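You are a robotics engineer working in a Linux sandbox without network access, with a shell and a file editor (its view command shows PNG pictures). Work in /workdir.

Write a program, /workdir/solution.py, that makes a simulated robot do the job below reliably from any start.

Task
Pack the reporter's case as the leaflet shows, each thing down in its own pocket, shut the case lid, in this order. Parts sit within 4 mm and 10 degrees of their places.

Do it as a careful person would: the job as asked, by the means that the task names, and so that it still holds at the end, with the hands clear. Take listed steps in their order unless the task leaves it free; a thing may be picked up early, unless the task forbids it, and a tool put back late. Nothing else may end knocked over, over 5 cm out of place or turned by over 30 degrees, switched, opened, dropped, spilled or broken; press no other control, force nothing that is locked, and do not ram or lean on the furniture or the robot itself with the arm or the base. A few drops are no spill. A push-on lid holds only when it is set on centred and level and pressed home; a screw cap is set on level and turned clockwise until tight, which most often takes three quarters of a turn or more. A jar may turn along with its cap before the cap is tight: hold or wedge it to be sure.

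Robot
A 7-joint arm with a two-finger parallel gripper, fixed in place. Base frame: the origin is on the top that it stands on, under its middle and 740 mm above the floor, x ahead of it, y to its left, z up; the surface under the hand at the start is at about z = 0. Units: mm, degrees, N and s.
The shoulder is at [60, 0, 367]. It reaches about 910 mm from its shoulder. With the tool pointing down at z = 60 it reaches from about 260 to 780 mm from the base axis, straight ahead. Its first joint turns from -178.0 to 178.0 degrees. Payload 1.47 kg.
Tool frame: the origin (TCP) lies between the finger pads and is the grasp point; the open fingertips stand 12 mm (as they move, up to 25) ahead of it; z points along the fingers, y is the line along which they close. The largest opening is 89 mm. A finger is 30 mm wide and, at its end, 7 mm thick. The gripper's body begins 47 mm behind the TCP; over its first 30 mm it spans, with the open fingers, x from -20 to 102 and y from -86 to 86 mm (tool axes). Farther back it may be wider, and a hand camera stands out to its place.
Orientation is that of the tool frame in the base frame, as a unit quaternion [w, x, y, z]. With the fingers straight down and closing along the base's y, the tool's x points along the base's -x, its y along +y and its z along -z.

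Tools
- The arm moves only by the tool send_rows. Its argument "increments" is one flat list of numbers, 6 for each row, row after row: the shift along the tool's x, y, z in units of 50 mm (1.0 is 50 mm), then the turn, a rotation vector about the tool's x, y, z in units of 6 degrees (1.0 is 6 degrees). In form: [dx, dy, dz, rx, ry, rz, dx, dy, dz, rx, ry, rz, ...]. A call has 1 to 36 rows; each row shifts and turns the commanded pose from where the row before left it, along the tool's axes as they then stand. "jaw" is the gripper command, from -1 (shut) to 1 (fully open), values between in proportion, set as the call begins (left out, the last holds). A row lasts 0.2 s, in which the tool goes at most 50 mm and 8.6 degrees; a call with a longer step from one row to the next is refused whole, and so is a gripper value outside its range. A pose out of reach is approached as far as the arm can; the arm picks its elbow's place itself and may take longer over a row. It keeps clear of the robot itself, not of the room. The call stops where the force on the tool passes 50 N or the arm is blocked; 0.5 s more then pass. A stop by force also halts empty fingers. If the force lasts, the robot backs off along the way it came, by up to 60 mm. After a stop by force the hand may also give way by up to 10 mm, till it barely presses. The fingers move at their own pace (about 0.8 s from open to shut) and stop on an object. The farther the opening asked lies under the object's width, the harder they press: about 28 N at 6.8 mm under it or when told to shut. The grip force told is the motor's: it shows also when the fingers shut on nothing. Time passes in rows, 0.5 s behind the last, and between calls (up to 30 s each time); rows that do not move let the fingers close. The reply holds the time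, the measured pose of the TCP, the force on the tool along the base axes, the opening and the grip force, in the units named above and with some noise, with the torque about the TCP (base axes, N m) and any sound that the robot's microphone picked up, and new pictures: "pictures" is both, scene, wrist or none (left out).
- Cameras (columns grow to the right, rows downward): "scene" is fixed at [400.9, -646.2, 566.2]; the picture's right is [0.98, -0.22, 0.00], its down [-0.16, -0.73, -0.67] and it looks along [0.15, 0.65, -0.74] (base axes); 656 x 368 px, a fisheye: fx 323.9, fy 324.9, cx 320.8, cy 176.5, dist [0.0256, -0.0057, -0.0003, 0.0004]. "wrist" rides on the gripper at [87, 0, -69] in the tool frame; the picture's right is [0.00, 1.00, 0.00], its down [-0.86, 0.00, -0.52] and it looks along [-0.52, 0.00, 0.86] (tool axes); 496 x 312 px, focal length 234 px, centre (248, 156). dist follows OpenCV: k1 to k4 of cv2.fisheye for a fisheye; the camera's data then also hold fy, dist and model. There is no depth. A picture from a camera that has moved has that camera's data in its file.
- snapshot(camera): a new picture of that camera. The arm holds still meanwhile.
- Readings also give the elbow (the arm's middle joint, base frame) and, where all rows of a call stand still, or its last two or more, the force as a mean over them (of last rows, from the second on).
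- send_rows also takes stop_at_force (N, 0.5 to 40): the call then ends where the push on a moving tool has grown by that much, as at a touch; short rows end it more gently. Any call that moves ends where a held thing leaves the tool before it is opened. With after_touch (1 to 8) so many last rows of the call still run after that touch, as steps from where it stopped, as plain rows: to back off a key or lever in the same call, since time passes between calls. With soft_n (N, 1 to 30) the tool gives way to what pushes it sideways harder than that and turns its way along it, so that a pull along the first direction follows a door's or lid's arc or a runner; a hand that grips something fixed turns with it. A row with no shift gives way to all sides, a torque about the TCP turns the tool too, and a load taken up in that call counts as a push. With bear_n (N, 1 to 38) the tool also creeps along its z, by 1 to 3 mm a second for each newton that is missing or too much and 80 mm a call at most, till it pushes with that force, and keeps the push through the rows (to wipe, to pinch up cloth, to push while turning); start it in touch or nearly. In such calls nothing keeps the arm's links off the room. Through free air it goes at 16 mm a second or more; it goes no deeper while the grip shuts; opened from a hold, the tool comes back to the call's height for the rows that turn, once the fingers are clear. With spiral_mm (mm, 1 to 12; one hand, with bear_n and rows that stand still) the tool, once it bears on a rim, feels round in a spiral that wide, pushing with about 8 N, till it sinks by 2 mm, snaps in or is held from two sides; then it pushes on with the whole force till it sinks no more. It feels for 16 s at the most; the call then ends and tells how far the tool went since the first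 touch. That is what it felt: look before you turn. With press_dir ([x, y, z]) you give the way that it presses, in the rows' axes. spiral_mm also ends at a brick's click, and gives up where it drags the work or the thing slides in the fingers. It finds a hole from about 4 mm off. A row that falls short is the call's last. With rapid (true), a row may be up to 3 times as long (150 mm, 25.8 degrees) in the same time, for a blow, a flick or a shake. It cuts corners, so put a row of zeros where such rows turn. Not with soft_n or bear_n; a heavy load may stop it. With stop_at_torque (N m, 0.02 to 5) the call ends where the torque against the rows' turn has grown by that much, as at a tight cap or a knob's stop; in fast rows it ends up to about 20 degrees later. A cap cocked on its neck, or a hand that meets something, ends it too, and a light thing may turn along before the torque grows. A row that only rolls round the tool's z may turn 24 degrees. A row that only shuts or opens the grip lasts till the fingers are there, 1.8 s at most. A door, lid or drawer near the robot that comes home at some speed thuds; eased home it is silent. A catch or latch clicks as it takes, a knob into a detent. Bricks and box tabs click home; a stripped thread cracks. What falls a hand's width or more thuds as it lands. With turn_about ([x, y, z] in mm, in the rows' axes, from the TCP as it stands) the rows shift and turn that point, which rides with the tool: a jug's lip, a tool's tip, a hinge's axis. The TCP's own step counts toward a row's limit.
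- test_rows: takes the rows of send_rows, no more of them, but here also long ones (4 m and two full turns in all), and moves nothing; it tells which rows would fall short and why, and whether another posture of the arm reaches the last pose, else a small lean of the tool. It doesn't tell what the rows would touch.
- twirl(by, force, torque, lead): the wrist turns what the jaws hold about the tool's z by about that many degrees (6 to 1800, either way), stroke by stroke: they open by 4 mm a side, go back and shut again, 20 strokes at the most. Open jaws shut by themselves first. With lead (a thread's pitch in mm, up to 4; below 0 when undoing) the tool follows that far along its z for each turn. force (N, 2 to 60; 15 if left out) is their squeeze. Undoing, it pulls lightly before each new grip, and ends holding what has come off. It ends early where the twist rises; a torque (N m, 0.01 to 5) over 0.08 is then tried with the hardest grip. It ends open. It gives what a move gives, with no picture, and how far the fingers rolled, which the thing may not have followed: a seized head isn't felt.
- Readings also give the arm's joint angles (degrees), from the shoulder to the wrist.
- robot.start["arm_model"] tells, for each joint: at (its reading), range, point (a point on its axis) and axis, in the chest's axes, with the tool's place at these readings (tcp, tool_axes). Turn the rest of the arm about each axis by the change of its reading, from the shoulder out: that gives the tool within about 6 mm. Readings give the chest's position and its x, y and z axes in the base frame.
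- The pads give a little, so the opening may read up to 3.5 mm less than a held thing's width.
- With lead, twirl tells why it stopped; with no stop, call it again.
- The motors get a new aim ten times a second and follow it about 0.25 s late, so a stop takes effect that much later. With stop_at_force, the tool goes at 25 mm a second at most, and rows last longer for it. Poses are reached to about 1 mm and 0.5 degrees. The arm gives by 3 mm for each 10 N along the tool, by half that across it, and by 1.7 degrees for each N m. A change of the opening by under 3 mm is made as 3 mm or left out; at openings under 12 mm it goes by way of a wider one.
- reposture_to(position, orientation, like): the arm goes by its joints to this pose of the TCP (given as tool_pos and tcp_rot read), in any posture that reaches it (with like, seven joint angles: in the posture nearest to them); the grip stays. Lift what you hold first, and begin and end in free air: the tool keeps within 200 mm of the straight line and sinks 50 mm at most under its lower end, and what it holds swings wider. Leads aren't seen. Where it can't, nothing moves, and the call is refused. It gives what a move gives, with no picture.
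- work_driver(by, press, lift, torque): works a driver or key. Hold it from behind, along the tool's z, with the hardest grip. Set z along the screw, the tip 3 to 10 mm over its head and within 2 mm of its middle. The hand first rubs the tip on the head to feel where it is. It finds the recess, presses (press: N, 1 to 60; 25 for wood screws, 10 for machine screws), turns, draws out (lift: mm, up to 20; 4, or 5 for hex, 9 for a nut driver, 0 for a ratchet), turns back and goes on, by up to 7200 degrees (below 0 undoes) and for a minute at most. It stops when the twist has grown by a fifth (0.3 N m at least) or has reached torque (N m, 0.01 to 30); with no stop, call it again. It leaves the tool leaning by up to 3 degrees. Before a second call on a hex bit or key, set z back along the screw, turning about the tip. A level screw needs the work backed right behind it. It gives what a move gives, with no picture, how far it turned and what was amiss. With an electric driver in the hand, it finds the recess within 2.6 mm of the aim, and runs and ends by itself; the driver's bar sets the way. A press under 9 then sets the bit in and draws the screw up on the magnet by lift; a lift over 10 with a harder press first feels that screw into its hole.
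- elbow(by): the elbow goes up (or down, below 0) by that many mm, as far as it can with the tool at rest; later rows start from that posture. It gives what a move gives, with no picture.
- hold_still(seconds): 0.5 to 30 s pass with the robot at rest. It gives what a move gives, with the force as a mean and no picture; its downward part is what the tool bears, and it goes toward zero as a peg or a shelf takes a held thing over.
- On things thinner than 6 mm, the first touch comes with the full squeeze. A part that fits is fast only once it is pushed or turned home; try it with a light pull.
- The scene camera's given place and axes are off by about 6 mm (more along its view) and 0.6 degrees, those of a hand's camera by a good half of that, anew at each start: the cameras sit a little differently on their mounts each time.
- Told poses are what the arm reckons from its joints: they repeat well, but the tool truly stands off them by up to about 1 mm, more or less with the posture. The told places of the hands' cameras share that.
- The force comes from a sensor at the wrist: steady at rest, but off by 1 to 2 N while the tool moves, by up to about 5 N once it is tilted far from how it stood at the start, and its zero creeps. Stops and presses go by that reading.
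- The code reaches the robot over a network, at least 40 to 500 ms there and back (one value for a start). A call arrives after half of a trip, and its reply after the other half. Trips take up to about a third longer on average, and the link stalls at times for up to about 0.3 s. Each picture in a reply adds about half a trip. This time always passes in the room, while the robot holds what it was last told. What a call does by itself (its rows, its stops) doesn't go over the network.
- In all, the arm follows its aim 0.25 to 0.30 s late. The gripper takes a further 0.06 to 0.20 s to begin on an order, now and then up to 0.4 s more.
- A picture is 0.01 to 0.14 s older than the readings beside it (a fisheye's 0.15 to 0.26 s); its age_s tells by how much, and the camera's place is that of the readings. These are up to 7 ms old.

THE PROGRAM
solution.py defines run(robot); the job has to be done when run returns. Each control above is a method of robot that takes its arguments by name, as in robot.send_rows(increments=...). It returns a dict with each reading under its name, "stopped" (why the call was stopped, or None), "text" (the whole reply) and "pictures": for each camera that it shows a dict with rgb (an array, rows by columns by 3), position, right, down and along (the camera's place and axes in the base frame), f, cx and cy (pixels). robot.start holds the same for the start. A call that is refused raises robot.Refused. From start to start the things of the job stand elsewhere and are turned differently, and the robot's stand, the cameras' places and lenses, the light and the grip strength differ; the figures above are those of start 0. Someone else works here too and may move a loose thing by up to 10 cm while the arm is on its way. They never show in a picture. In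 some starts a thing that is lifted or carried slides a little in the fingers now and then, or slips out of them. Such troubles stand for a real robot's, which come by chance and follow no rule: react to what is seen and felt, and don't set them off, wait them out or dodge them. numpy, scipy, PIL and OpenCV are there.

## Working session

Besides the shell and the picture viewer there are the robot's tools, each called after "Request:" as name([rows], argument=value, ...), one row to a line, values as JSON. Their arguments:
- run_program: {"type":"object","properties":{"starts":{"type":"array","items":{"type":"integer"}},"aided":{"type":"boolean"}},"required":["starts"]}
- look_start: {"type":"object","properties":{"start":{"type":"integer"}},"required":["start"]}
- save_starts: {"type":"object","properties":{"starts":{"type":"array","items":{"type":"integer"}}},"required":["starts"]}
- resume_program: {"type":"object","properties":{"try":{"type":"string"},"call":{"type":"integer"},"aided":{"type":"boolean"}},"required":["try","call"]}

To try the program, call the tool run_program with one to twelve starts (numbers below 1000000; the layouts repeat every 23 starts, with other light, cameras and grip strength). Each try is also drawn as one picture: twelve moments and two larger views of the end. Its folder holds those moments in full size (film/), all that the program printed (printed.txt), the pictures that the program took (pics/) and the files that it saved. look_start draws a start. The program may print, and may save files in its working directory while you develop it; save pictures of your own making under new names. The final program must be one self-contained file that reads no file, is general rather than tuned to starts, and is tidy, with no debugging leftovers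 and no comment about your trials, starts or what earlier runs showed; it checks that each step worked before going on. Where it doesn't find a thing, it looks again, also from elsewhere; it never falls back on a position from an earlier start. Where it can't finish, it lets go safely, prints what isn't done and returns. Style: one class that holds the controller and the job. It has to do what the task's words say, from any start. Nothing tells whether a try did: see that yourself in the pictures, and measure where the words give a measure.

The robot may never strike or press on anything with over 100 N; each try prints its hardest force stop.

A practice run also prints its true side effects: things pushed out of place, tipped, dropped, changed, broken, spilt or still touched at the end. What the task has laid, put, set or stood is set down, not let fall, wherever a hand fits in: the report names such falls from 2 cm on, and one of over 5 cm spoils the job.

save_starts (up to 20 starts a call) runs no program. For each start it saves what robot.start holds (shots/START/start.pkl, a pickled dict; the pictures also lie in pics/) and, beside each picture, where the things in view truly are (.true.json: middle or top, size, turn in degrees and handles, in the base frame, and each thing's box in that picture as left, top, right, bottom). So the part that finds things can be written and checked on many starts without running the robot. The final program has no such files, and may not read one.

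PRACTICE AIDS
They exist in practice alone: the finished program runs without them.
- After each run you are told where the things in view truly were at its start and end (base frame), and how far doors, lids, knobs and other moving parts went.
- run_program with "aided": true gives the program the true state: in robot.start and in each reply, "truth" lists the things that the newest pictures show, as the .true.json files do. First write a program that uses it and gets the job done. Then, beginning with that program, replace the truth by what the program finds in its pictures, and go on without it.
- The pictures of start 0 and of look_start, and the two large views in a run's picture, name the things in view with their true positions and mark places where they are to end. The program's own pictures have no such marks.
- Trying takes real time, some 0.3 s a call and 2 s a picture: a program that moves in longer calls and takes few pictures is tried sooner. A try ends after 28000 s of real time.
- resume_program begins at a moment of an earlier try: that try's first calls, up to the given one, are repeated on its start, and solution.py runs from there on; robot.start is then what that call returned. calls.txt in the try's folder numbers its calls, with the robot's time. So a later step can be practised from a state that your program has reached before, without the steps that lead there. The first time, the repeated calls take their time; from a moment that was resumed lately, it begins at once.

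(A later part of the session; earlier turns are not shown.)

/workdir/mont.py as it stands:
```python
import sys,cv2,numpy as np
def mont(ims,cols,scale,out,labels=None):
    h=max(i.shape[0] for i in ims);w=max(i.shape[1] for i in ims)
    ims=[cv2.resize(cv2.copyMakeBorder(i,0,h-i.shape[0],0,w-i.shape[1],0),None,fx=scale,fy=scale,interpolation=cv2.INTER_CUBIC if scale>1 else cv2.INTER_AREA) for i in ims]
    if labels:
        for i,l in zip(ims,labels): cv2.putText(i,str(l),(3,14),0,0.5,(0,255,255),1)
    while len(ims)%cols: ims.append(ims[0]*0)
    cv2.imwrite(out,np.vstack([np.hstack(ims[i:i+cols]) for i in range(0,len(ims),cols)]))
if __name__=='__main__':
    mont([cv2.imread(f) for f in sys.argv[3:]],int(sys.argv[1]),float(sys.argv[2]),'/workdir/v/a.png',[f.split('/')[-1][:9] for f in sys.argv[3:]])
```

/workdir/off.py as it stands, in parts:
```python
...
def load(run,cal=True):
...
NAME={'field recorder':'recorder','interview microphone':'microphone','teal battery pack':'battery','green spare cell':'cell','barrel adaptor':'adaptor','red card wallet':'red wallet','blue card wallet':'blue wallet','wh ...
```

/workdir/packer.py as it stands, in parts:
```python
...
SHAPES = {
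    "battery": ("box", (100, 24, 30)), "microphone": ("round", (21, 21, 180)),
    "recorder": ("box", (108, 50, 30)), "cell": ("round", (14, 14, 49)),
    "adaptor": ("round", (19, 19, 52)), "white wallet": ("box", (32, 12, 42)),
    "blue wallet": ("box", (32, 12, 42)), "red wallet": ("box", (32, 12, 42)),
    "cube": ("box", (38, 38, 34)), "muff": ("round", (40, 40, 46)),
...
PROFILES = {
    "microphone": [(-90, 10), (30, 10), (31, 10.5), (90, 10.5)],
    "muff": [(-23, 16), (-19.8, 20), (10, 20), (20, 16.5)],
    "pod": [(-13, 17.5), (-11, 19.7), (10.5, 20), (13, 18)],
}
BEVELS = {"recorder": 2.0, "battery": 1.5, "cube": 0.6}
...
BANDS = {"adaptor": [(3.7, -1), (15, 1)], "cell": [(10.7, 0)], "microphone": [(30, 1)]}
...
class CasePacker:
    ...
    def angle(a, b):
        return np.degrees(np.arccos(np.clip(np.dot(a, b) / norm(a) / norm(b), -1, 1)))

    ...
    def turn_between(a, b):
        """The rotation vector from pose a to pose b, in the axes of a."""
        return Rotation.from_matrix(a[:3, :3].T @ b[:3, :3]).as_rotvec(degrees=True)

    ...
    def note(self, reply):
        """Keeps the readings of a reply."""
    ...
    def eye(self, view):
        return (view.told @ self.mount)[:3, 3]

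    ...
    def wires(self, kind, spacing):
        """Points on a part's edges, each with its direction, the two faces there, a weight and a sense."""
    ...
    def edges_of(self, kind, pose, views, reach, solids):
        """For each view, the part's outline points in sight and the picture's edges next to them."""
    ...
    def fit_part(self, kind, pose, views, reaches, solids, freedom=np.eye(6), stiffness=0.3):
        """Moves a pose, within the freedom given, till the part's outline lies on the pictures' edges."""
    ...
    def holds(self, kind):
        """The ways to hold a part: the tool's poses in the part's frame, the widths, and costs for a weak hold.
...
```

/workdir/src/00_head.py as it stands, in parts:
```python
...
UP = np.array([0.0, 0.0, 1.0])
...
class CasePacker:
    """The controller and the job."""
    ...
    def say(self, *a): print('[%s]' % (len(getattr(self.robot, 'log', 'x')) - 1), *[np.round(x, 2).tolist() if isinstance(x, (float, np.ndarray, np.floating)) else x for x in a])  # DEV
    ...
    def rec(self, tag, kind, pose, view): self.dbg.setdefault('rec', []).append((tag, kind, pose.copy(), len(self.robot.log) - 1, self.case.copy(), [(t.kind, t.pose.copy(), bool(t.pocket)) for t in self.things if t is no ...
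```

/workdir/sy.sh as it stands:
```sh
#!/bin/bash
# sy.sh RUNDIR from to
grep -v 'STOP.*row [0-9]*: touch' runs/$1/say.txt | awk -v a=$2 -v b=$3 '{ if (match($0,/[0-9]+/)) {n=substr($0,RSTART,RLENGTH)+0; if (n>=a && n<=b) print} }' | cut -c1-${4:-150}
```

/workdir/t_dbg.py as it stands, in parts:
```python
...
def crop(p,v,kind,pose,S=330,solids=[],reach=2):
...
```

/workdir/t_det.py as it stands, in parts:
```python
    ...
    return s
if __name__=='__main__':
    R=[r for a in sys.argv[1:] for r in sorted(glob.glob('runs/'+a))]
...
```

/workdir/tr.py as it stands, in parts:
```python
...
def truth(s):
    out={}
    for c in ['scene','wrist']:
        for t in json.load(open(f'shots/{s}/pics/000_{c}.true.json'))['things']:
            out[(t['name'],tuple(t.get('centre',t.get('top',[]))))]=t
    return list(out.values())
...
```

View /workdir/v/a.png

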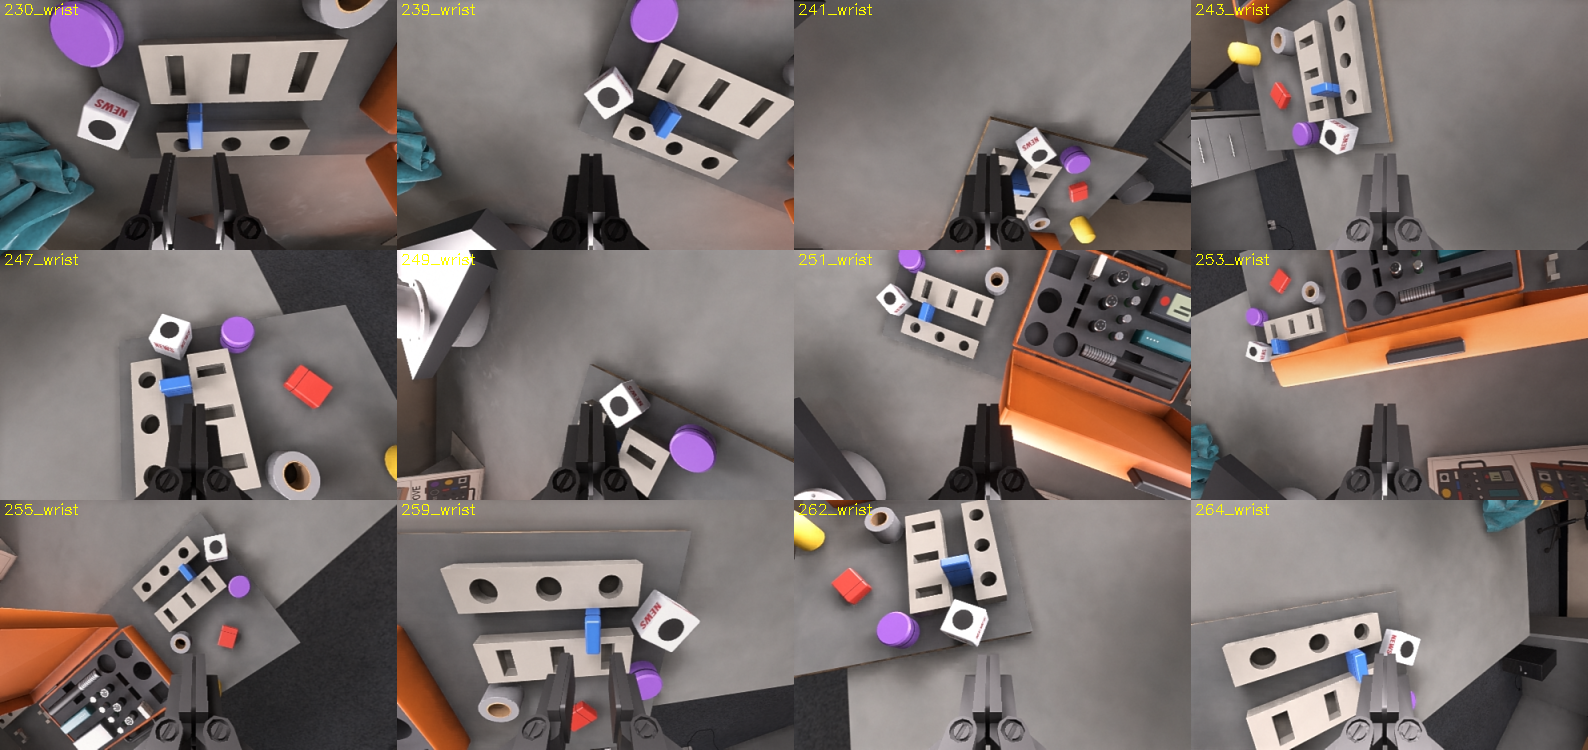

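```bash
cd /workdir && ./sy.sh 013_start6 108 175 170 | grep -v ' case ' | head -50; echo; grep -h REFUSED runs/013_*/say.txt | cut -c1-330; ./sy.sh 013_start8 264 284; ./sy.sh 013_start2 60 90
```

```text
[108]  seen [-0.24, 1.07, 0.0] 0.0 score 0.88 1.0
[111]  grip 14.0 [-0.1, -0.7, -0.6]
[115]  in hand None [0.48, -0.04, 1.15] [0.0, -5.36, -0.0] [0.52, 0.37, 0.52, 0.32]
[117]  tap 0 off [0.34, -0.71, 28.22] [-0.5, 0.3, 0.0] 14.0
[118]  in hand None [-0.0, -0.31, 0.0] [0.0, -0.0, 0.0] [0.63, 0.01, 0.5, 0.44]
[118]  in hand 48.0 [-0.54, -0.0, -1.72] [0.0, 0.0, 0.0] [0.15, 0.02, 0.02, 0.02]
[121]  tap 1 off [0.03, -1.01, 29.43] [-0.4, 0.4, 0.1] 14.0
[122]  in hand None [1.03, -0.52, 3.3] [-0.0, -0.37, -0.0] [0.06, 0.02, 0.54, 0.53]
[122]  in hand 48.0 [-0.18, 0.0, -0.57] [0.0, 0.0, 0.0] [0.06, 0.02, 0.02, 0.02]
[125]  tap 2 off [-0.17, -0.51, 30.03] [-0.3, 0.4, 0.0] 14.0
[126]  in hand None [1.24, -0.54, 3.93] [-0.0, 2.41, -0.0] [0.35, 0.32, 0.52, 0.5]
[126]  in hand 48.0 [-1.16, -0.46, 0.26] [0.0, -0.0, 0.0] [0.43, 0.39, 0.34, 0.39]
[129]  tap 3 off [1.67, 0.3, 30.43] [-0.3, 0.5, -0.1] 14.0
[130]  in hand None [1.96, 0.08, 6.23] [0.0, -3.96, 0.0] [0.37, 0.32, 0.5, 0.51]
[130]  in hand 48.0 [-1.22, 0.22, 0.81] [0.0, -0.0, 0.0] [0.39, 0.23, 0.23, 0.33]
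[133]  tap 4 off [-0.54, -1.1, 29.82] [-0.2, 0.4, -0.1] 14.0
[134]  in hand None [1.61, -0.14, 5.12] [0.0, -6.74, 0.0] [0.4, 0.33, 0.51, 0.51]
[134]  in hand 48.0 [-0.08, -0.06, -0.18] [0.0, -0.0, 0.0] [0.37, 0.34, 0.3, 0.34]
[137]  tap 5 off [1.31, -1.35, 30.02] [-0.2, 0.3, 0.0] 14.0
[138]  in hand None [-0.0, 0.02, 0.0] [0.0, -0.0, 0.0] [0.66, 0.47, 0.55, 0.49]
[138]  in hand 48.0 [-0.52, 0.06, 0.16] [0.0, -0.0, 0.0] [0.66, 0.45, 0.56, 0.58]
[141]  tap 6 off [-1.24, 0.02, 29.12] [-0.4, 0.1, -0.5] 14.0
[142]  in hand None [1.58, 0.06, 5.06] [0.0, -6.41, 0.0] [0.19, 0.13, 0.49, 0.49]
[142]  in hand 48.0 [0.48, 0.07, -0.89] [0.0, 0.0, 0.0] [0.25, 0.14, 0.2, 0.14]
[145]  tap 7 off [0.14, -2.38, 30.13] [-0.4, 0.4, 0.0] 14.0
[146]  in hand None [1.51, -0.0, 4.82] [0.0, -7.27, 0.0] [0.14, 0.01, 0.48, 0.48]
[146]  in hand 48.0 [0.03, -0.0, 0.1] [0.0, 0.0, 0.0] [0.14, 0.09, 0.09, 0.09]
[149]  tap 8 off [0.33, 0.92, 29.43] [-0.3, 0.4, 0.1] 14.0
[150]  in hand None [1.25, 0.15, 3.97] [0.0, 1.29, 0.0] [0.06, 0.11, 0.53, 0.5]
[150]  in hand 48.0 [-0.18, 0.0, -0.57] [0.0, 0.0, 0.0] [0.09, 0.11, 0.12, 0.11]
[154]  in hand None [0.44, 0.49, 1.46] [-0.0, 6.31, -0.0] [0.6, 0.6, 0.59, 0.55]
[156]  in hand None [0.0, 0.04, -0.0] [0.0, 0.0, 0.0] [0.77, 0.67, 0.53, 0.35]
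[158]  tap 0 off [0.57, -0.4, -0.81] [-0.3, 0.6, 0.1] 14.0
[161]  seen [0.95, 0.75, 0.0] 0.0 score 0.83 1.0
[161] take cell cost 10.54 to pocket lean 0.0 0.0
[164]  seen [0.9, 0.1, 0.0] 0.0 score 0.7 1.0
[167]  grip 14.0 [-0.2, -0.2, 0.2]
[170]  in hand None [0.0, 0.2, 0.0] [0.0, 0.0, 0.0] [0.79, 0.71, 0.7, 0.51]
[172]  tap 0 off [0.47, -0.31, -0.2] [-0.4, -0.2, -0.3] 14.0
[175]  seen [-0.05, 0.36, 0.0] 0.0 score 0.54 0.54
[175] take cell cost 4.8 to [10.0, -295.0, 17.0] lean 0.0 0.0

[197] REFUSED [-55.6, 38.7, 2.0, 103.9, -56.2, 29.0, -81.2] [-37.6, 56.39, 0.0, 80.85, -63.87, 73.06, 135.26] it found no way there; nothing moved
[256] REFUSED [44.9, 16.7, 1.8, 134.6, -16.7, 58.3, -33.4] [38.84, 50.22, 0.0, 89.64, -30.81, 93.92, 157.59] it found no way there; nothing moved
[263] REFUSED [-54.0, 34.8, -3.5, 110.0, 59.5, 31.3, 73.0] [-73.23, 54.5, 0.0, 84.03, 60.36, 75.91, -138.35] it found no way there; nothing moved
[358] REFUSED [54.1, 38.2, -3.9, 108.3, -27.7, 79.9, 158.3] [8.95, 39.69, 0.0, 94.99, 5.48, 82.51, 6.4] it found no way there; nothing moved
[70] REFUSED [-65.5, 44.9, -3.6, 91.7, 48.1, 42.2, 165.9] [-61.26, 37.03, 0.0, 71.52, 30.41, 59.9, -164.18] it found no way there; nothing moved
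[266]  seen [0.26, 0.02, 0.0] -0.0 score 0.78 1.0
[269]  grip 0.0 [0.5, 0.2, -0.3]
[271] REFIND pod
[282]  case [0.88, 0.08] 0.13 0.99 79
[282] search 5 missing []
[282]  found [([75.6, 259.3, 23.0], 0, False)]
[282] take pod cost 17.58 to pocket lean 0.0 0.0
[61]  seen [0.12, 0.14, 0.0] 0.0 score 0.66 0.5
[61] take recorder cost 52.07 to pocket lean 37.5 37.5
[64]  seen [0.25, 0.61, 0.0] 1.56 score 0.34 1.0
[67]  grip 50.0 [0.2, 0.1, -0.1]
[70]  in hand None [0.0, 0.0, 0.0] [0.0, 0.0, 0.0] [0.08, 0.07, 0.07, -0.04]
[70]  case [0.57, 0.5] 0.17 0.94 101
[72]  tap 0 off [-0.16, 0.17, 0.14] [-0.4, 0.1, -1.3] 50.0
[75]  seen [-0.76, 0.57, 0.0] 0.85 score 0.06 0.7
[75] REFIND recorder
[86]  case [0.36, -0.2] -0.14 0.79 895
[86] search 5 missing []
[86]  found [([58.8, -85.0, 49.0], 0, True)]
[86] take cell cost 8.62 to pocket lean 0.0 0.0
[89]  seen [-0.21, 0.64, 0.0] -0.0 score 0.81 1.0
```

```bash
cd /workdir && ./sy.sh 013_start6 104 116 170; cat > t_h.py <<'EOF'
"""t_h.py RUN idx..: crops of recorded fits"""
from off import *
from t_dbg import crop
import sys
ims=[]
for arg in sys.argv[1:]:
    r,idx=arg.split(':');r='runs/'+r
    p,V,T=load(r);R=pickle.load(open(r+'/rec.pkl','rb'));V={v.i:v for v in V}
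    for i in map(int,idx.split(',')):
        x=[x for x in R if x[3]==i][-1];ims.append(crop(p,V[i],x[1],x[2],380))
mont(ims,4,1,'v/a.png')
EOF
python3 t_h.py 013_start6:108,115,118,122,138,146 013_start2:64,70,75 013_start8:266
```

```text
[104]  seen [-0.79, 0.36, 0.0] 0.0 score 0.51 0.54
[104] take cell cost 30.89 to pocket lean 22.5 22.5
[108]  seen [-0.24, 1.07, 0.0] 0.0 score 0.88 1.0
[111]  grip 14.0 [-0.1, -0.7, -0.6]
[115]  in hand None [0.48, -0.04, 1.15] [0.0, -5.36, -0.0] [0.52, 0.37, 0.52, 0.32]
[115]  case [-0.21, -0.24] -0.11 0.99 232
```

View /workdir/v/a.png

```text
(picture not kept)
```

```bash
cd /workdir && ./sy.sh 013_start7 30 136 170 | grep -v ' case ' | grep -v 'in hand 48' | head -48; python3 t_h.py 013_start7:$(grep -E 'seen|in hand None' runs/013_start7/say.txt | sed 's/^\[\([0-9]*\)\].*/\1/' | awk '$1>45 && $1<135' | awk 'NR<=5 || NR>=11' | head -12 | paste -sd,)
```

```text
[33] search 12 missing []
[33] take battery cost 7.78 to pocket lean 0.0 0.0
[36]  seen [-0.1, -0.92, 0.0] -0.03 score 0.66 1.0
[39]  grip 23.9 [-0.5, 1.5, 1.6]
  #40 STOP send_rows in row 5: the held thing left the tool [0.1, -0.1, -0.2]
[40]  LOST 0.0
[41] REFIND battery
[52] search 5 missing []
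[52]  found [([74.4, -290.3, 25.0], 0, False)]
[52] take battery cost 7.78 to pocket lean 0.0 0.0
[55]  seen [1.49, -1.03, 0.0] -1.24 score 0.72 1.0
[58]  grip 23.9 [-0.1, 0.6, 0.8]
[61]  in hand None [0.0, -0.03, 1.59] [0.0, -0.46, -0.0] [0.69, 0.74, 0.74, 0.45]
[63]  tap 0 off [-0.69, 0.27, 9.91] [-0.7, 0.9, -0.8] 23.9
[64]  in hand None [0.0, -0.17, -0.0] [0.0, 0.0, 0.0] [0.87, 0.76, 0.76, 0.6]
[67]  tap 1 off [-0.11, -0.1, 15.57] [0.0, -0.3, -1.1] 23.9
[68]  in hand None [-0.03, 0.0, 4.89] [0.0, 0.34, 0.0] [0.6, 0.75, 0.76, 0.75]
[71]  tap 2 off [-0.2, 0.07, 13.57] [-1.3, 1.2, 0.1] 23.9
[72]  in hand None [-0.03, 0.03, 3.69] [0.0, 0.76, 0.0] [0.62, 0.73, 0.73, 0.73]
[75]  tap 3 off [0.8, -1.71, 14.57] [0.0, -0.5, -1.6] 23.9
[76]  in hand None [-0.03, -0.0, 4.29] [-0.0, 1.44, 0.0] [0.61, 0.72, 0.72, 0.72]
[79]  tap 4 off [-0.15, 1.43, 12.57] [-0.3, -0.5, -1.5] 23.9
[80]  in hand None [-0.03, 0.02, 4.1] [0.0, 1.87, 0.0] [0.6, 0.72, 0.73, 0.73]
[83]  tap 5 off [-0.62, -1.04, 15.67] [0.2, 0.1, -1.2] 23.9
[84]  in hand None [-0.04, -0.07, 6.09] [-0.0, 2.3, -0.0] [0.55, 0.69, 0.69, 0.69]
[87]  tap 6 off [1.22, 0.5, 16.77] [0.0, 0.2, -1.2] 23.9
[88]  in hand None [-0.03, -0.08, 4.41] [-0.0, 1.87, -0.0] [0.59, 0.71, 0.71, 0.71]
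[91]  tap 7 off [-1.11, 0.52, 9.37] [-0.5, 0.8, -0.8] 23.9
[92]  in hand None [-0.0, -0.04, -0.0] [0.0, 0.0, 0.0] [0.8, 0.78, 0.78, 0.62]
[95]  tap 8 off [0.84, -0.73, 10.94] [-1.3, 0.8, 1.8] 23.9
[96]  in hand None [0.0, -0.03, 0.0] [0.0, 0.0, 0.0] [0.51, 0.44, 0.49, 0.49]
[100]  in hand None [-0.74, -0.11, 5.84] [0.0, 3.93, 0.0] [0.46, 0.41, 0.45, 0.47]
[102]  tap 0 off [-0.46, -0.28, 5.64] [-0.4, 0.2, -0.4] 23.9
[105]  seen [1.37, 0.19, 0.0] -0.28 score 0.72 1.0
[105] take battery cost 7.77 to pocket lean 0.0 0.0
[108]  seen [1.47, -0.33, 0.0] 0.09 score 0.7 1.0
[111]  grip 23.9 [0.8, -0.1, 1.1]
[114]  in hand None [-0.0, -0.13, 3.4] [-0.0, 1.99, -0.0] [0.35, 0.38, 0.44, 0.39]
[116]  tap 0 off [0.63, 0.71, 12.32] [-0.1, 0.2, -1.4] 23.9
[117]  in hand None [-0.0, -0.04, 0.0] [0.0, 0.0, 0.0] [0.51, 0.47, 0.47, 0.5]
[120]  tap 1 off [0.45, 0.7, 10.49] [0.0, 0.2, -1.3] 23.9
[121]  in hand None [0.0, 0.03, -0.0] [0.0, 0.0, 0.0] [0.92, 0.82, 0.82, 0.6]
[124]  tap 2 off [0.54, 0.94, 14.11] [0.5, 0.7, -1.6] 23.9
[125]  in hand None [0.04, -0.03, 4.19] [-0.0, 0.51, -0.0] [0.58, 0.77, 0.77, 0.77]
[128]  tap 3 off [-0.33, -0.42, 15.31] [0.3, 0.0, -1.9] 23.9
[129]  in hand None [0.04, -0.05, 4.21] [0.0, 0.7, 0.0] [0.58, 0.75, 0.75, 0.76]
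[132]  tap 4 off [0.12, 1.98, 1.81] [0.4, 0.4, 0.0] 23.9
[135]  seen [0.29, 0.05, 0.0] -0.27 score 0.7 0.76
```

View /workdir/v/a.png

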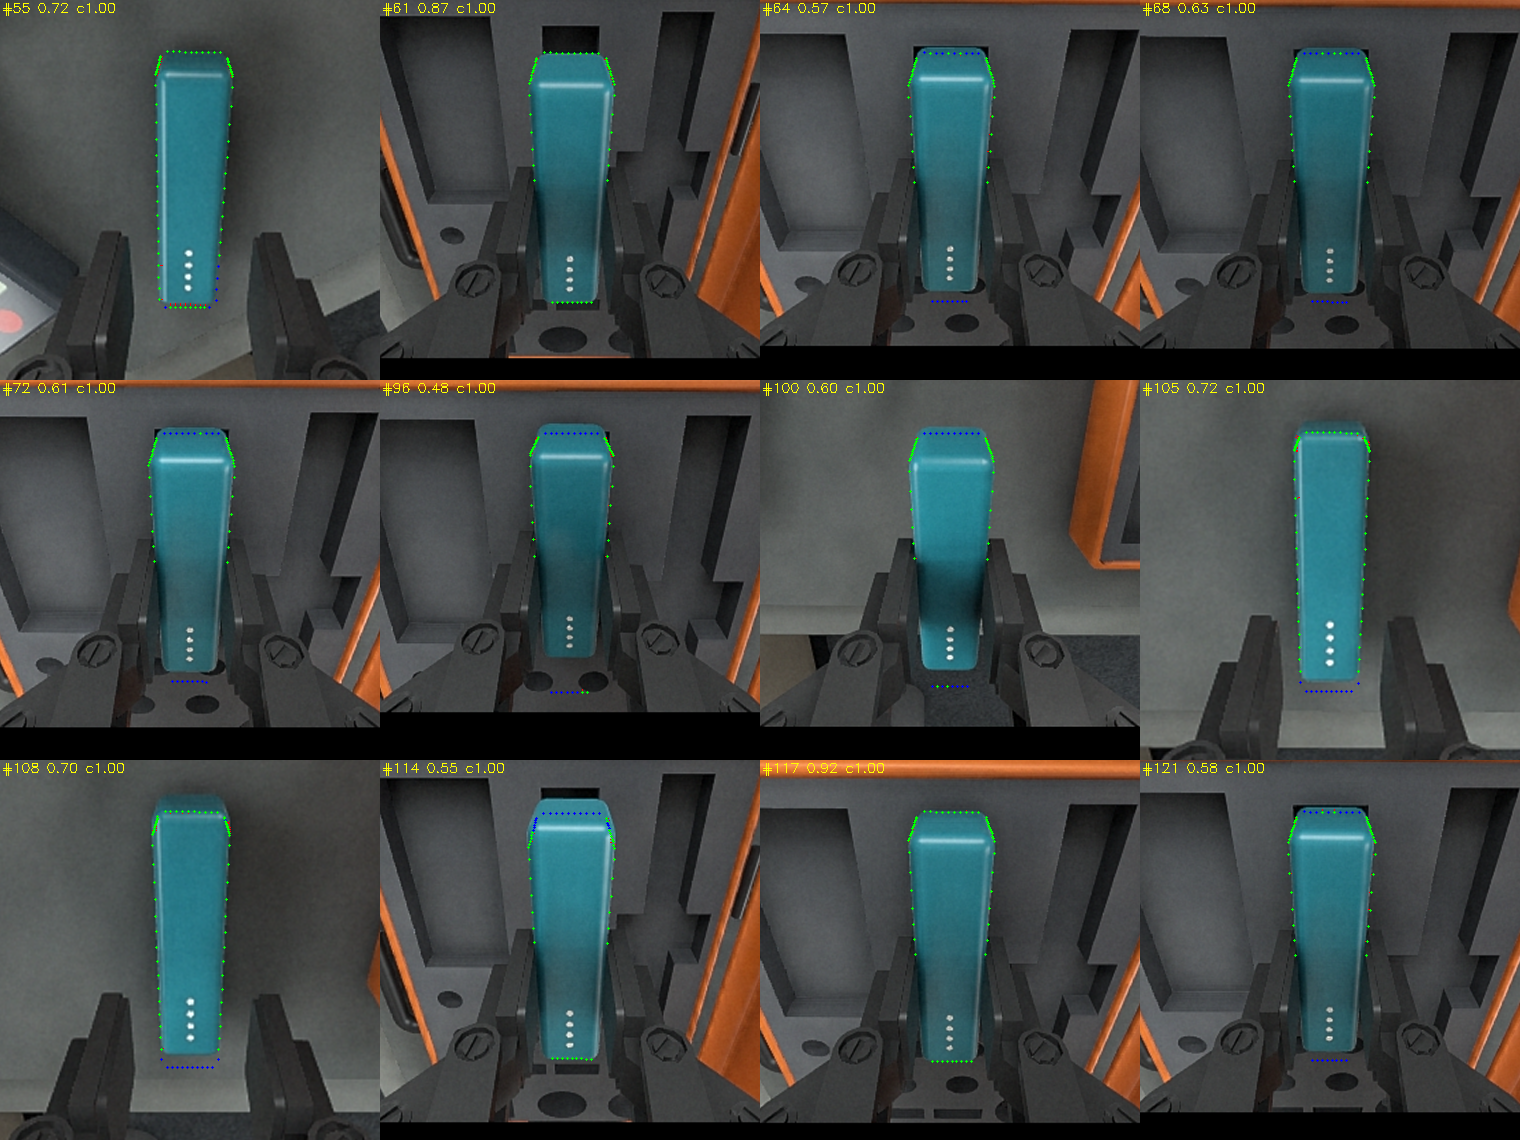

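```bash
cd /workdir && cat > t_y.py <<'EOF'
from off import *
p,V,T=load('runs/013_start7');R=pickle.load(open('runs/013_start7/rec.pkl','rb'))
seat=p.seat(p.pockets[0]);print('seat',seat[:3,3].round(1),p.turn_between(np.eye(4),seat).round(1))
for i in list(range(58,74))+list(range(111,136)):
    n,kw,r=p.log[i];p.note(r)
    tr=[(t['centre'],t['yaw'],{k:v for k,v in t.items() if k not in('centre','yaw','name','size','box')}) for t in r.get('truth') or [] if 'battery' in t['name']] if kw.get('pictures') else ''
    print(i,n[:4],len(kw.get('increments',[]))//6,r['tool_pos'],r['contact_force'],r['torque'],(r['stopped'] or '')[:18],tr, (inv(p.tool)@[*tr[0][0],1])[:3].round(1) if tr else '',[(inv(p.tool)@x[2])[:3,3].round(1).tolist() for x in R if x[3]==i])
print(p.tool.round(3))
EOF
python3 t_y.py | cut -c1-260
```

```text
seat [ 382.3 -320.9   49. ] [ 0.   0.  90.1]
58 send 1 [461.7, -526.2, 51.9] [-0.1, 0.6, 0.8] [0.08, 0.14, 0.0]    []
59 send 6 [460.7, -525.7, 129.3] [-0.3, -0.3, -1.7] [0.06, -0.03, 0.01]    []
60 repo 0 [382.6, -320.5, 130.3] [0.0, 0.2, -1.7] [-0.02, 0.01, 0.0]    []
61 send 1 [382.6, -320.9, 130.2] [0.0, 0.2, -1.5] [-0.03, 0.0, 0.0]  [([382.0, -322.0, 103.0], 90.0, {'tilt': 0, 'foot_top_z': [88.0, 118.0]})] [ 1.1  0.6 27.2] [[0.2, -0.0, 28.5]]
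62 send 1 [382.1, -320.9, 131.8] [0.2, -0.1, -1.2] [0.01, 0.05, 0.0]    []
63 send 16 [381.9, -320.3, 87.4] [-0.7, 0.9, -0.8] [0.01, 0.05, -0.03] stopped in row 13:   []
64 send 1 [382.2, -320.4, 87.4] [-0.9, 1.0, -0.9] [0.03, 0.04, -0.05]  [([382.0, -322.0, 61.0], 90.0, {'tilt': 1, 'foot_top_z': [45.0, 76.0]})] [ 1.4  0.2 26.4] [[0.2, -0.2, 28.5], [-0.8, -0.1, 24.3]]
65 send 2 [382.4, -320.7, 93.8] [-0.1, 0.0, -1.5] [0.01, 0.0, 0.0]    []
66 send 1 [382.3, -322.2, 93.1] [-0.1, 0.3, -1.1] [-0.03, 0.0, 0.0]    []
67 send 8 [382.4, -321.7, 88.9] [0.0, -0.3, -1.1] [0.06, 0.01, 0.0] stopped in row 3:    []
68 send 1 [382.2, -321.8, 88.5] [0.2, 0.1, -1.4] [0.0, 0.04, 0.0]  [([382.0, -323.0, 62.0], 90.0, {'tilt': 1, 'foot_top_z': [46.0, 78.0]})] [ 1.   0.2 26.5] [[-0.8, -0.1, 29.2], [-1.0, -0.1, 25.4]]
69 send 2 [382.4, -321.8, 94.4] [-0.5, 0.0, -1.8] [0.01, -0.06, 0.0]    []
70 send 1 [382.4, -321.7, 94.1] [-0.8, 0.0, -1.9] [0.01, -0.11, 0.0]    []
71 send 8 [382.3, -321.7, 88.0] [-1.3, 1.2, 0.1] [-0.03, 0.0, -0.05] stopped in row 3:    []
72 send 1 [382.5, -321.8, 88.0] [-1.0, 1.0, -0.5] [0.0, 0.01, -0.03]  [([382.0, -323.0, 61.0], 90.0, {'tilt': 1, 'foot_top_z': [45.0, 78.0]})] [ 1.   0.5 27. ] [[-1.0, -0.1, 29.1], [-0.9, -0.1, 24.9]]
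73 send 2 [382.9, -322.1, 94.4] [-0.2, 0.0, -1.8] [0.0, -0.03, 0.0]    []
111 send 1 [458.0, -470.2, 51.7] [0.8, -0.1, 1.1] [-0.08, -0.08, 0.0]    []
112 send 6 [457.7, -469.2, 128.9] [-0.1, -0.1, -1.3] [0.02, -0.02, 0.01]    []
113 repo 0 [382.6, -321.3, 130.5] [0.2, 0.2, -1.1] [0.0, 0.03, 0.0]    []
114 send 1 [382.3, -321.3, 129.6] [0.1, 0.2, -1.3] [0.0, 0.03, 0.0]  [([382.0, -328.0, 103.0], 90.0, {'tilt': 1, 'foot_top_z': [88.0, 118.0]})] [ 6.7  0.2 26.6] [[0.1, -0.1, 30.1]]
115 send 1 [382.3, -322.1, 132.7] [0.4, -0.7, -1.7] [0.11, 0.06, 0.02]    []
116 send 16 [382.6, -321.4, 91.4] [-0.1, 0.2, -1.4] [-0.01, -0.01, 0.0] stopped in row 13:   []
117 send 1 [382.4, -321.4, 91.5] [-0.1, 0.2, -1.5] [-0.01, 0.0, 0.0]  [([382.0, -327.0, 65.0], 90.0, {'tilt': 1, 'foot_top_z': [49.0, 81.0]})] [ 6.6  0.5 26.3] [[0.1, -0.2, 30.1], [5.0, -0.1, 28.2]]
118 send 2 [382.3, -321.4, 99.2] [-0.2, 0.0, -1.6] [0.02, -0.02, 0.0]    []
119 send 2 [382.6, -315.7, 96.7] [0.7, 0.4, -1.7] [-0.03, 0.11, 0.0]    []
120 send 8 [382.7, -315.6, 87.7] [0.0, 0.2, -1.3] [-0.01, 0.0, 0.0] stopped in row 5:    []
121 send 1 [382.5, -315.6, 87.5] [0.3, 0.3, -1.2] [-0.02, 0.05, 0.0]  [([382.0, -322.0, 61.0], 90.0, {'tilt': 1, 'foot_top_z': [46.0, 77.0]})] [ 6.6  0.4 26.4] [[5.0, -0.1, 28.2], [4.7, -0.0, 24.3]]
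122 send 2 [382.5, -315.7, 93.6] [0.2, 0.1, -1.5] [-0.01, 0.03, 0.0]    []
123 send 1 [382.6, -315.8, 93.4] [0.3, 0.1, -1.7] [0.0, 0.05, 0.0]    []
124 send 8 [382.8, -315.7, 87.5] [0.5, 0.7, -1.6] [-0.08, 0.09, 0.0] stopped in row 4:    []
125 send 1 [382.5, -315.6, 87.4] [0.3, 0.5, -1.7] [-0.06, 0.05, 0.0]  [([382.0, -322.0, 61.0], 90.0, {'tilt': 1, 'foot_top_z': [45.0, 77.0]})] [ 6.6  0.4 26.3] [[4.7, -0.1, 28.5], [4.6, -0.0, 24.2]]
126 send 2 [381.7, -316.4, 92.7] [0.0, 0.1, -1.2] [0.01, 0.0, 0.0]    []
127 send 1 [382.3, -317.6, 92.8] [-0.1, 0.2, -1.3] [-0.02, 0.0, -0.01]    []
128 send 8 [382.0, -317.1, 88.6] [0.3, 0.0, -1.9] [0.03, 0.05, 0.0] stopped in row 3:    []
129 send 1 [382.5, -318.1, 88.3] [0.1, 0.3, -1.7] [-0.02, 0.02, 0.0]  [([382.0, -324.0, 62.0], 90.0, {'tilt': 1, 'foot_top_z': [46.0, 78.0]})] [ 6.1  0.4 26.3] [[4.7, -0.1, 28.5], [4.7, -0.0, 25.1]]
130 send 2 [382.4, -317.9, 94.3] [0.3, 0.0, -1.9] [0.02, 0.05, 0.0]    []
131 send 1 [382.0, -314.6, 93.5] [-0.3, 0.0, -1.6] [0.02, -0.03, 0.0]    []
132 send 8 [382.4, -314.7, 76.0] [0.4, 0.4, 0.0] [0.05, 0.08, 0.01] stopped in row 7:    []
133 send 1 [382.4, -314.8, 76.0] [0.4, 0.3, -0.2] [-0.05, 0.06, 0.0]    []
134 send 5 [382.2, -314.4, 123.8] [0.4, 0.3, -0.3] [-0.03, 0.07, 0.0]    []
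135 send 1 [382.3, -314.5, 123.7] [0.3, 0.4, -0.4] [-0.06, 0.05, 0.0]  [([382.0, -321.0, 49.0], 90.0, {'tilt': 0, 'foot_top_z': [34.0, 64.0]})] [ 7.2  0.2 74.6] [[5.3, -0.5, 74.7]]
[[  -0.001   -1.      -0.001  382.3  ]
 [  -1.       0.001    0.01  -314.5  ]
 [  -0.01     0.001   -1.     123.7  ]
 [   0.       0.       0.       1.   ]]
```

```bash
cd /workdir
cat > t_hold.py <<'EOF'
from off import *
import re,sys
D=[]
for r in sorted(sum([glob.glob('runs/'+a) for a in sys.argv[1:]],[])):
    if not os.path.exists(r+'/rec.pkl'): continue
    p,V,T=load(r);R=pickle.load(open(r+'/rec.pkl','rb'));V={v.i:v for v in V}
    grips=[int(m) for m in re.findall(r'\[(\d+)\]  grip',open(r+'/say.txt').read())]
    def tr(i,kind,pose):
        c=[t for t in V[i].truth or [] if NAME.get(t['name'])==kind and norm(np.array(t['centre'])-pose[:3,3])<20]
        return min(c,key=lambda t:norm(np.array(t['centre'])-pose[:3,3])) if c else None
    for g,g2 in zip(grips,grips[1:]+[9999]):
        s=[x for x in R if x[3]<g][-1];H=[x for x in R if g<x[3]<g2 and x[0]=='held']
        if not H: continue
        p.note(p.log[g][2]);tg=p.tool.copy();seen={}
        for h in H:
            if h[3] not in seen: seen[h[3]]=Record(view=V[h[3]],fit=h[2],truth=tr(h[3],h[1],h[2]),case=h[4],things=h[5])
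        D.append(Record(run=r[5:],kind=s[1],g=g,tool=tg,seen=s[2],sview=V[s[3]],struth=tr(s[3],s[1],s[2]),sthings=s[5],held=list(seen.values()),mount=p.mount,board=p.board))
pickle.dump(D,open('v/holds.pkl','wb'));print(len(D))
EOF
python3 t_hold.py '011*' '013*'; cat > t_y.py <<'EOF'
from off import *
import collections
D=pickle.load(open('v/holds.pkl','rb'));E=collections.defaultdict(list)
for d in D:
    if not d.struth: continue
    a=(inv(d.tool)@[*d.struth['centre'],1])[:3];n=(inv(d.tool)@d.seen)[:3,3]
    if d.kind!='muff' or '013' in d.run: E[d.kind[-6:]].append(n-a)
    prev=a
    for h in d.held:
        if not h.truth: continue
        b=(inv(h.view.tool)@[*h.truth['centre'],1])[:3];nom=h.view.tool@inv(d.tool)@d.seen
        tilt=CasePacker.angle(nom[:3,2],UP);tilt=min(tilt,abs(tilt-90));tt=min(h.truth.get('tilt',0),abs(h.truth.get('tilt',0)-90))
        if norm((b-prev)[[0,2]])>1.7 or (abs(tt-tilt)>2.5 and h is d.held[0]):
            print(d.run,d.kind,h.view.i,'lean %.0f'%CasePacker.angle(d.tool[:3,2],-UP),'slide',(b-a).round(1),'world',(h.view.tool[:3,:3]@((b-a)*(1,0,1))).round(1),'tilt',h.truth.get('tilt'),round(tilt),'fit',((inv(h.view.tool)@h.fit)[:3,3]-n).round(1))
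        prev=b
for k,v in E.items(): print(k,len(v),np.median(v,0).round(2),(1.48*np.median(np.abs(v-np.median(v,0)),0)).round(2))
EOF
python3 t_y.py
```

```text
206
011_start0 microphone 112 lean 0 slide [-0.3  0.1  1.1] world [ 0.   0.3 -1.1] tilt 10 0 fit [-0.  -0.4  0.9]
011_start0 muff 335 lean 0 slide [ 1.1 -0.2 -1.2] world [-0.6  0.5  1.4] tilt 23 11 fit [ 0.1 -1.   1.7]
011_start1 microphone 112 lean 0 slide [ 0.1  0.2 -0.9] world [ 0.  -0.1  0.9] tilt 7 0 fit [ 0.  0. -0.]
011_start12 microphone 110 lean 0 slide [-0.1 -0.3 -0.9] world [ 0.1 -0.   0.9] tilt 7 0 fit [0.  0.2 0. ]
011_start12 recorder 417 lean 23 slide [-3.  -0.5  4.9] world [-0.9 -0.7 -5.6] tilt 8 0 fit [-3.1  0.   5.2]
011_start3 microphone 64 lean 0 slide [ 0.5  0.2 -0.2] world [ 0.  -0.5  0.2] tilt 7 0 fit [-0.  -0.4 -1. ]
011_start3 recorder 82 lean 7 slide [-1.3 -0.8  4.2] world [-0.   0.9 -4.3] tilt 1 1 fit [-0.5 -0.5  4.1]
013_start2 microphone 56 lean 10 slide [-0.6  0.4 -0. ] world [-0.6  0.   0. ] tilt 17 0 fit [0.1 0.3 0. ]
013_start2 white wallet 236 lean 15 slide [ 0.7 -0.5  0.3] world [ 0.   0.6 -0.5] tilt 3 0 fit [0.1 0.5 0.7]
013_start4 microphone 58 lean 0 slide [ 0.2  0.2 -0.5] world [ 0.1 -0.1  0.5] tilt 8 0 fit [ 0.1  0.4 -1.2]
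013_start5 microphone 57 lean 10 slide [ 0.9  0.2 -0.3] world [0.2 0.9 0.3] tilt 3 0 fit [ 0.   0.5 -0.1]
013_start5 microphone 71 lean 0 slide [-0.4  0.1  0. ] world [-0.4  0.  -0. ] tilt 11 0 fit [0.  0.3 0. ]
013_start5 white wallet 200 lean 0 slide [-0.9  0.7  2.8] world [-0.   0.9 -2.8] tilt 0 0 fit [0.  0.1 3.6]
013_start6 microphone 56 lean 0 slide [-0.6  0.2 -0.8] world [0.  0.6 0.8] tilt 7 0 fit [ 0.1  0.  -1.6]
013_start7 microphone 145 lean 0 slide [ 0.1  0.3 -0.7] world [ 0.  -0.1  0.7] tilt 7 0 fit [-0.1 -0.2  0. ]
013_start8 battery 43 lean 10 slide [-0.3 -0.6 -0.9] world [-0.2  0.   0.9] tilt 7 0 fit [-2.3 -0.6  2. ]
013_start8 microphone 74 lean 30 slide [-0.4 -0.6 -1.2] world [-0.  -0.4  1.2] tilt 23 0 fit [ 0.1 -0.2  0. ]
013_start8 blue wallet 216 lean 7 slide [-0.1  0.2  1.9] world [-0.4 -0.  -1.9] tilt 0 0 fit [0.4 0.2 2.8]
attery 12 [-0.82  0.03  0.  ] [0.57 0.47 0.  ]
ophone 11 [ 0.19  0.13 -0.2 ] [0.27 0.55 0.  ]
cell 63 [-0.08  0.08  0.5 ] [0.77 0.37 0.01]
daptor 35 [-0.18  0.28  0.02] [0.42 0.4  0.03]
wallet 33 [-0.14  0.18  0.01] [0.38 0.46 0.04]
pod 10 [0.32 0.09 0.  ] [0.72 0.44 0.02]
tape 10 [-0.16  0.08  0.53] [0.09 0.38 0.02]
corder 12 [ 0.08  0.02 -0.  ] [0.48 0.3  0.11]
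cube 3 [-0.28  0.57  0.04] [0.17 0.45 0.05]
muff 6 [-0.    0.37  0.  ] [0.36 0.2  0.  ]
```

```bash
cd /workdir && cat > t_z.py <<'EOF'
from off import *
import packer,copy
D=pickle.load(open('v/holds.pkl','rb'))
p,_,_=load('runs/013_start5')
def ev(kind):
    CasePacker.wires.cache_clear();S=[];E=[];H=[];HS=[]
    for d in D:
        if kind not in d.kind or not d.struth or abs(d.seen[2,2])<.999: continue
        p.mount=d.mount;k=d.kind
        t=d.seen.copy();t[:2,3]=d.struth['centre'][:2]
        def sc(q,v):
            e=p.edges_of(k,q,[v],2,[])[0];return np.average(e.trust*np.exp(-.5*(e.offsets/.7)**2),weights=e.weights)
        q=p.fit_part(k,t,[d.sview],(5,3,2),[],np.eye(6)[[0,1,5]]);S.append(sc(q,d.sview));E.append(d.tool[:3,0]@(q-t)[:3,3])
        h=d.held[0]
        if h.truth:
            t=h.view.tool@inv(d.tool)@q;c=np.array(h.truth['centre'])
            if abs(c[2]-t[2,3])<1.6:
                q=p.fit_part(k,t,[h.view],(4,3,2),[],np.eye(6)[[0,1]]);HS.append(sc(q,h.view));H.append(h.view.tool[:3,0]@((q[:3,3]-c)*(1,1,0)))
    return 'n%d close %.3f bias %.2f sd %.2f | hand %.3f bias %.2f sd %.2f'%(len(S),np.mean(S),np.mean(E),np.std(E),np.mean(HS),np.mean(H),np.std(H))
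if __name__=='__main__':
    for k in ('battery','recorder','cube'):
        for b in (.6,1,1.5,2,2.5,3): packer.BEVELS[k]=b;print(k,b,ev(k))
    for b in (.6,1,1.5):
        for k in SHAPES:
            if 'wallet' in k: packer.BEVELS[k]=b
        print('wallet',b,ev('wallet'))
    for top in (24.5,24,23.5,23):
        for band in (10,10.7,11.4):
            packer.PROFILES['cell']=[(-24.5,7),(top,7)];packer.BANDS['cell']=[(band,0)];print('cell',top,band,ev('cell'))
    for k in ('adaptor','pod','tape'): print(k,ev(k))
EOF
OMP_NUM_THREADS=1 python3 t_z.py
```

```text
battery 0.6 n12 close 0.482 bias -1.22 sd 0.64 | hand 0.499 bias -1.23 sd 0.76
battery 1 n12 close 0.508 bias -0.86 sd 0.79 | hand 0.477 bias -0.97 sd 0.50
battery 1.5 n12 close 0.551 bias -0.83 sd 0.48 | hand 0.502 bias -0.81 sd 0.43
battery 2 n12 close 0.618 bias -0.63 sd 0.39 | hand 0.557 bias -0.55 sd 0.34
battery 2.5 n12 close 0.690 bias -0.49 sd 0.38 | hand 0.686 bias -0.39 sd 0.35
battery 3 n12 close 0.734 bias -0.47 sd 0.41 | hand 0.777 bias -0.24 sd 0.29
recorder 0.6 n12 close 0.745 bias -0.08 sd 0.57 | hand 0.668 bias -0.34 sd 0.59
recorder 1 n12 close 0.754 bias -0.06 sd 0.51 | hand 0.674 bias -0.30 sd 0.53
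recorder 1.5 n12 close 0.768 bias -0.02 sd 0.46 | hand 0.691 bias -0.25 sd 0.49
recorder 2 n12 close 0.782 bias 0.01 sd 0.43 | hand 0.720 bias -0.18 sd 0.47
recorder 2.5 n12 close 0.794 bias 0.05 sd 0.43 | hand 0.750 bias -0.09 sd 0.46
recorder 3 n12 close 0.801 bias 0.08 sd 0.46 | hand 0.753 bias -0.10 sd 0.41
cube 0.6 n2 close 0.794 bias -0.16 sd 0.12 | hand nan bias nan sd nan
cube 1 n2 close 0.840 bias -0.16 sd 0.15 | hand nan bias nan sd nan
cube 1.5 n2 close 0.834 bias -0.13 sd 0.10 | hand nan bias nan sd nan
cube 2 n2 close 0.791 bias 0.06 sd 0.03 | hand nan bias nan sd nan
cube 2.5 n2 close 0.756 bias 0.24 sd 0.02 | hand nan bias nan sd nan
cube 3 n2 close 0.705 bias 0.27 sd 0.10 | hand nan bias nan sd nan
wallet 0.6 n30 close 0.775 bias -0.22 sd 0.42 | hand 0.832 bias -0.22 sd 0.49
wallet 1 n30 close 0.804 bias -0.17 sd 0.35 | hand 0.845 bias 0.04 sd 0.47
wallet 1.5 n30 close 0.820 bias -0.21 sd 0.39 | hand 0.857 bias 0.27 sd 0.46
cell 24.5 10 n41 close 0.646 bias -0.26 sd 0.63 | hand 0.716 bias -0.97 sd 0.44
cell 24.5 10.7 n41 close 0.659 bias -0.20 sd 0.53 | hand 0.768 bias -0.77 sd 0.44
cell 24.5 11.4 n41 close 0.664 bias 0.03 sd 0.41 | hand 0.723 bias -0.47 sd 0.45
cell 24 10 n41 close 0.663 bias -0.36 sd 0.45 | hand 0.709 bias -1.02 sd 0.51
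cell 24 10.7 n41 close 0.682 bias -0.27 sd 0.38 | hand 0.757 bias -0.77 sd 0.48
cell 24 11.4 n41 close 0.692 bias -0.06 sd 0.31 | hand 0.730 bias -0.43 sd 0.54
cell 23.5 10 n41 close 0.690 bias -0.50 sd 0.34 | hand 0.707 bias -0.98 sd 0.63
cell 23.5 10.7 n41 close 0.711 bias -0.41 sd 0.32 | hand 0.768 bias -0.75 sd 0.49
cell 23.5 11.4 n41 close 0.713 bias -0.22 sd 0.28 | hand 0.742 bias -0.53 sd 0.51
cell 23 10 n41 close 0.714 bias -0.69 sd 0.36 | hand 0.719 bias -1.11 sd 0.63
cell 23 10.7 n41 close 0.727 bias -0.56 sd 0.31 | hand 0.769 bias -0.82 sd 0.45
cell 23 11.4 n41 close 0.720 bias -0.41 sd 0.28 | hand 0.719 bias -0.64 sd 0.44
adaptor n30 close 0.673 bias -0.15 sd 0.35 | hand 0.657 bias -0.36 sd 0.52
pod n9 close 0.793 bias 0.31 sd 0.57 | hand 0.841 bias 0.23 sd 0.30
tape n9 close 0.832 bias -0.24 sd 0.12 | hand 0.764 bias -0.43 sd 0.43
numpy/_core/fromnumeric.py:3860: RuntimeWarning: Mean of empty slice.
  return _methods._mean(a, axis=axis, dtype=dtype,
numpy/_core/_methods.py:144: RuntimeWarning: invalid value encountered in scalar divide
  ret = ret.dtype.type(ret / rcount)
numpy/_core/_methods.py:222: RuntimeWarning: Degrees of freedom <= 0 for slice
  ret = _var(a, axis=axis, dtype=dtype, out=out, ddof=ddof,
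numpy/_core/_methods.py:180: RuntimeWarning: invalid value encountered in divide
  arrmean = um.true_divide(arrmean, div, out=arrmean,
numpy/_core/_methods.py:214: RuntimeWarning: invalid value encountered in scalar divide
  ret = ret.dtype.type(ret / rcount)
```

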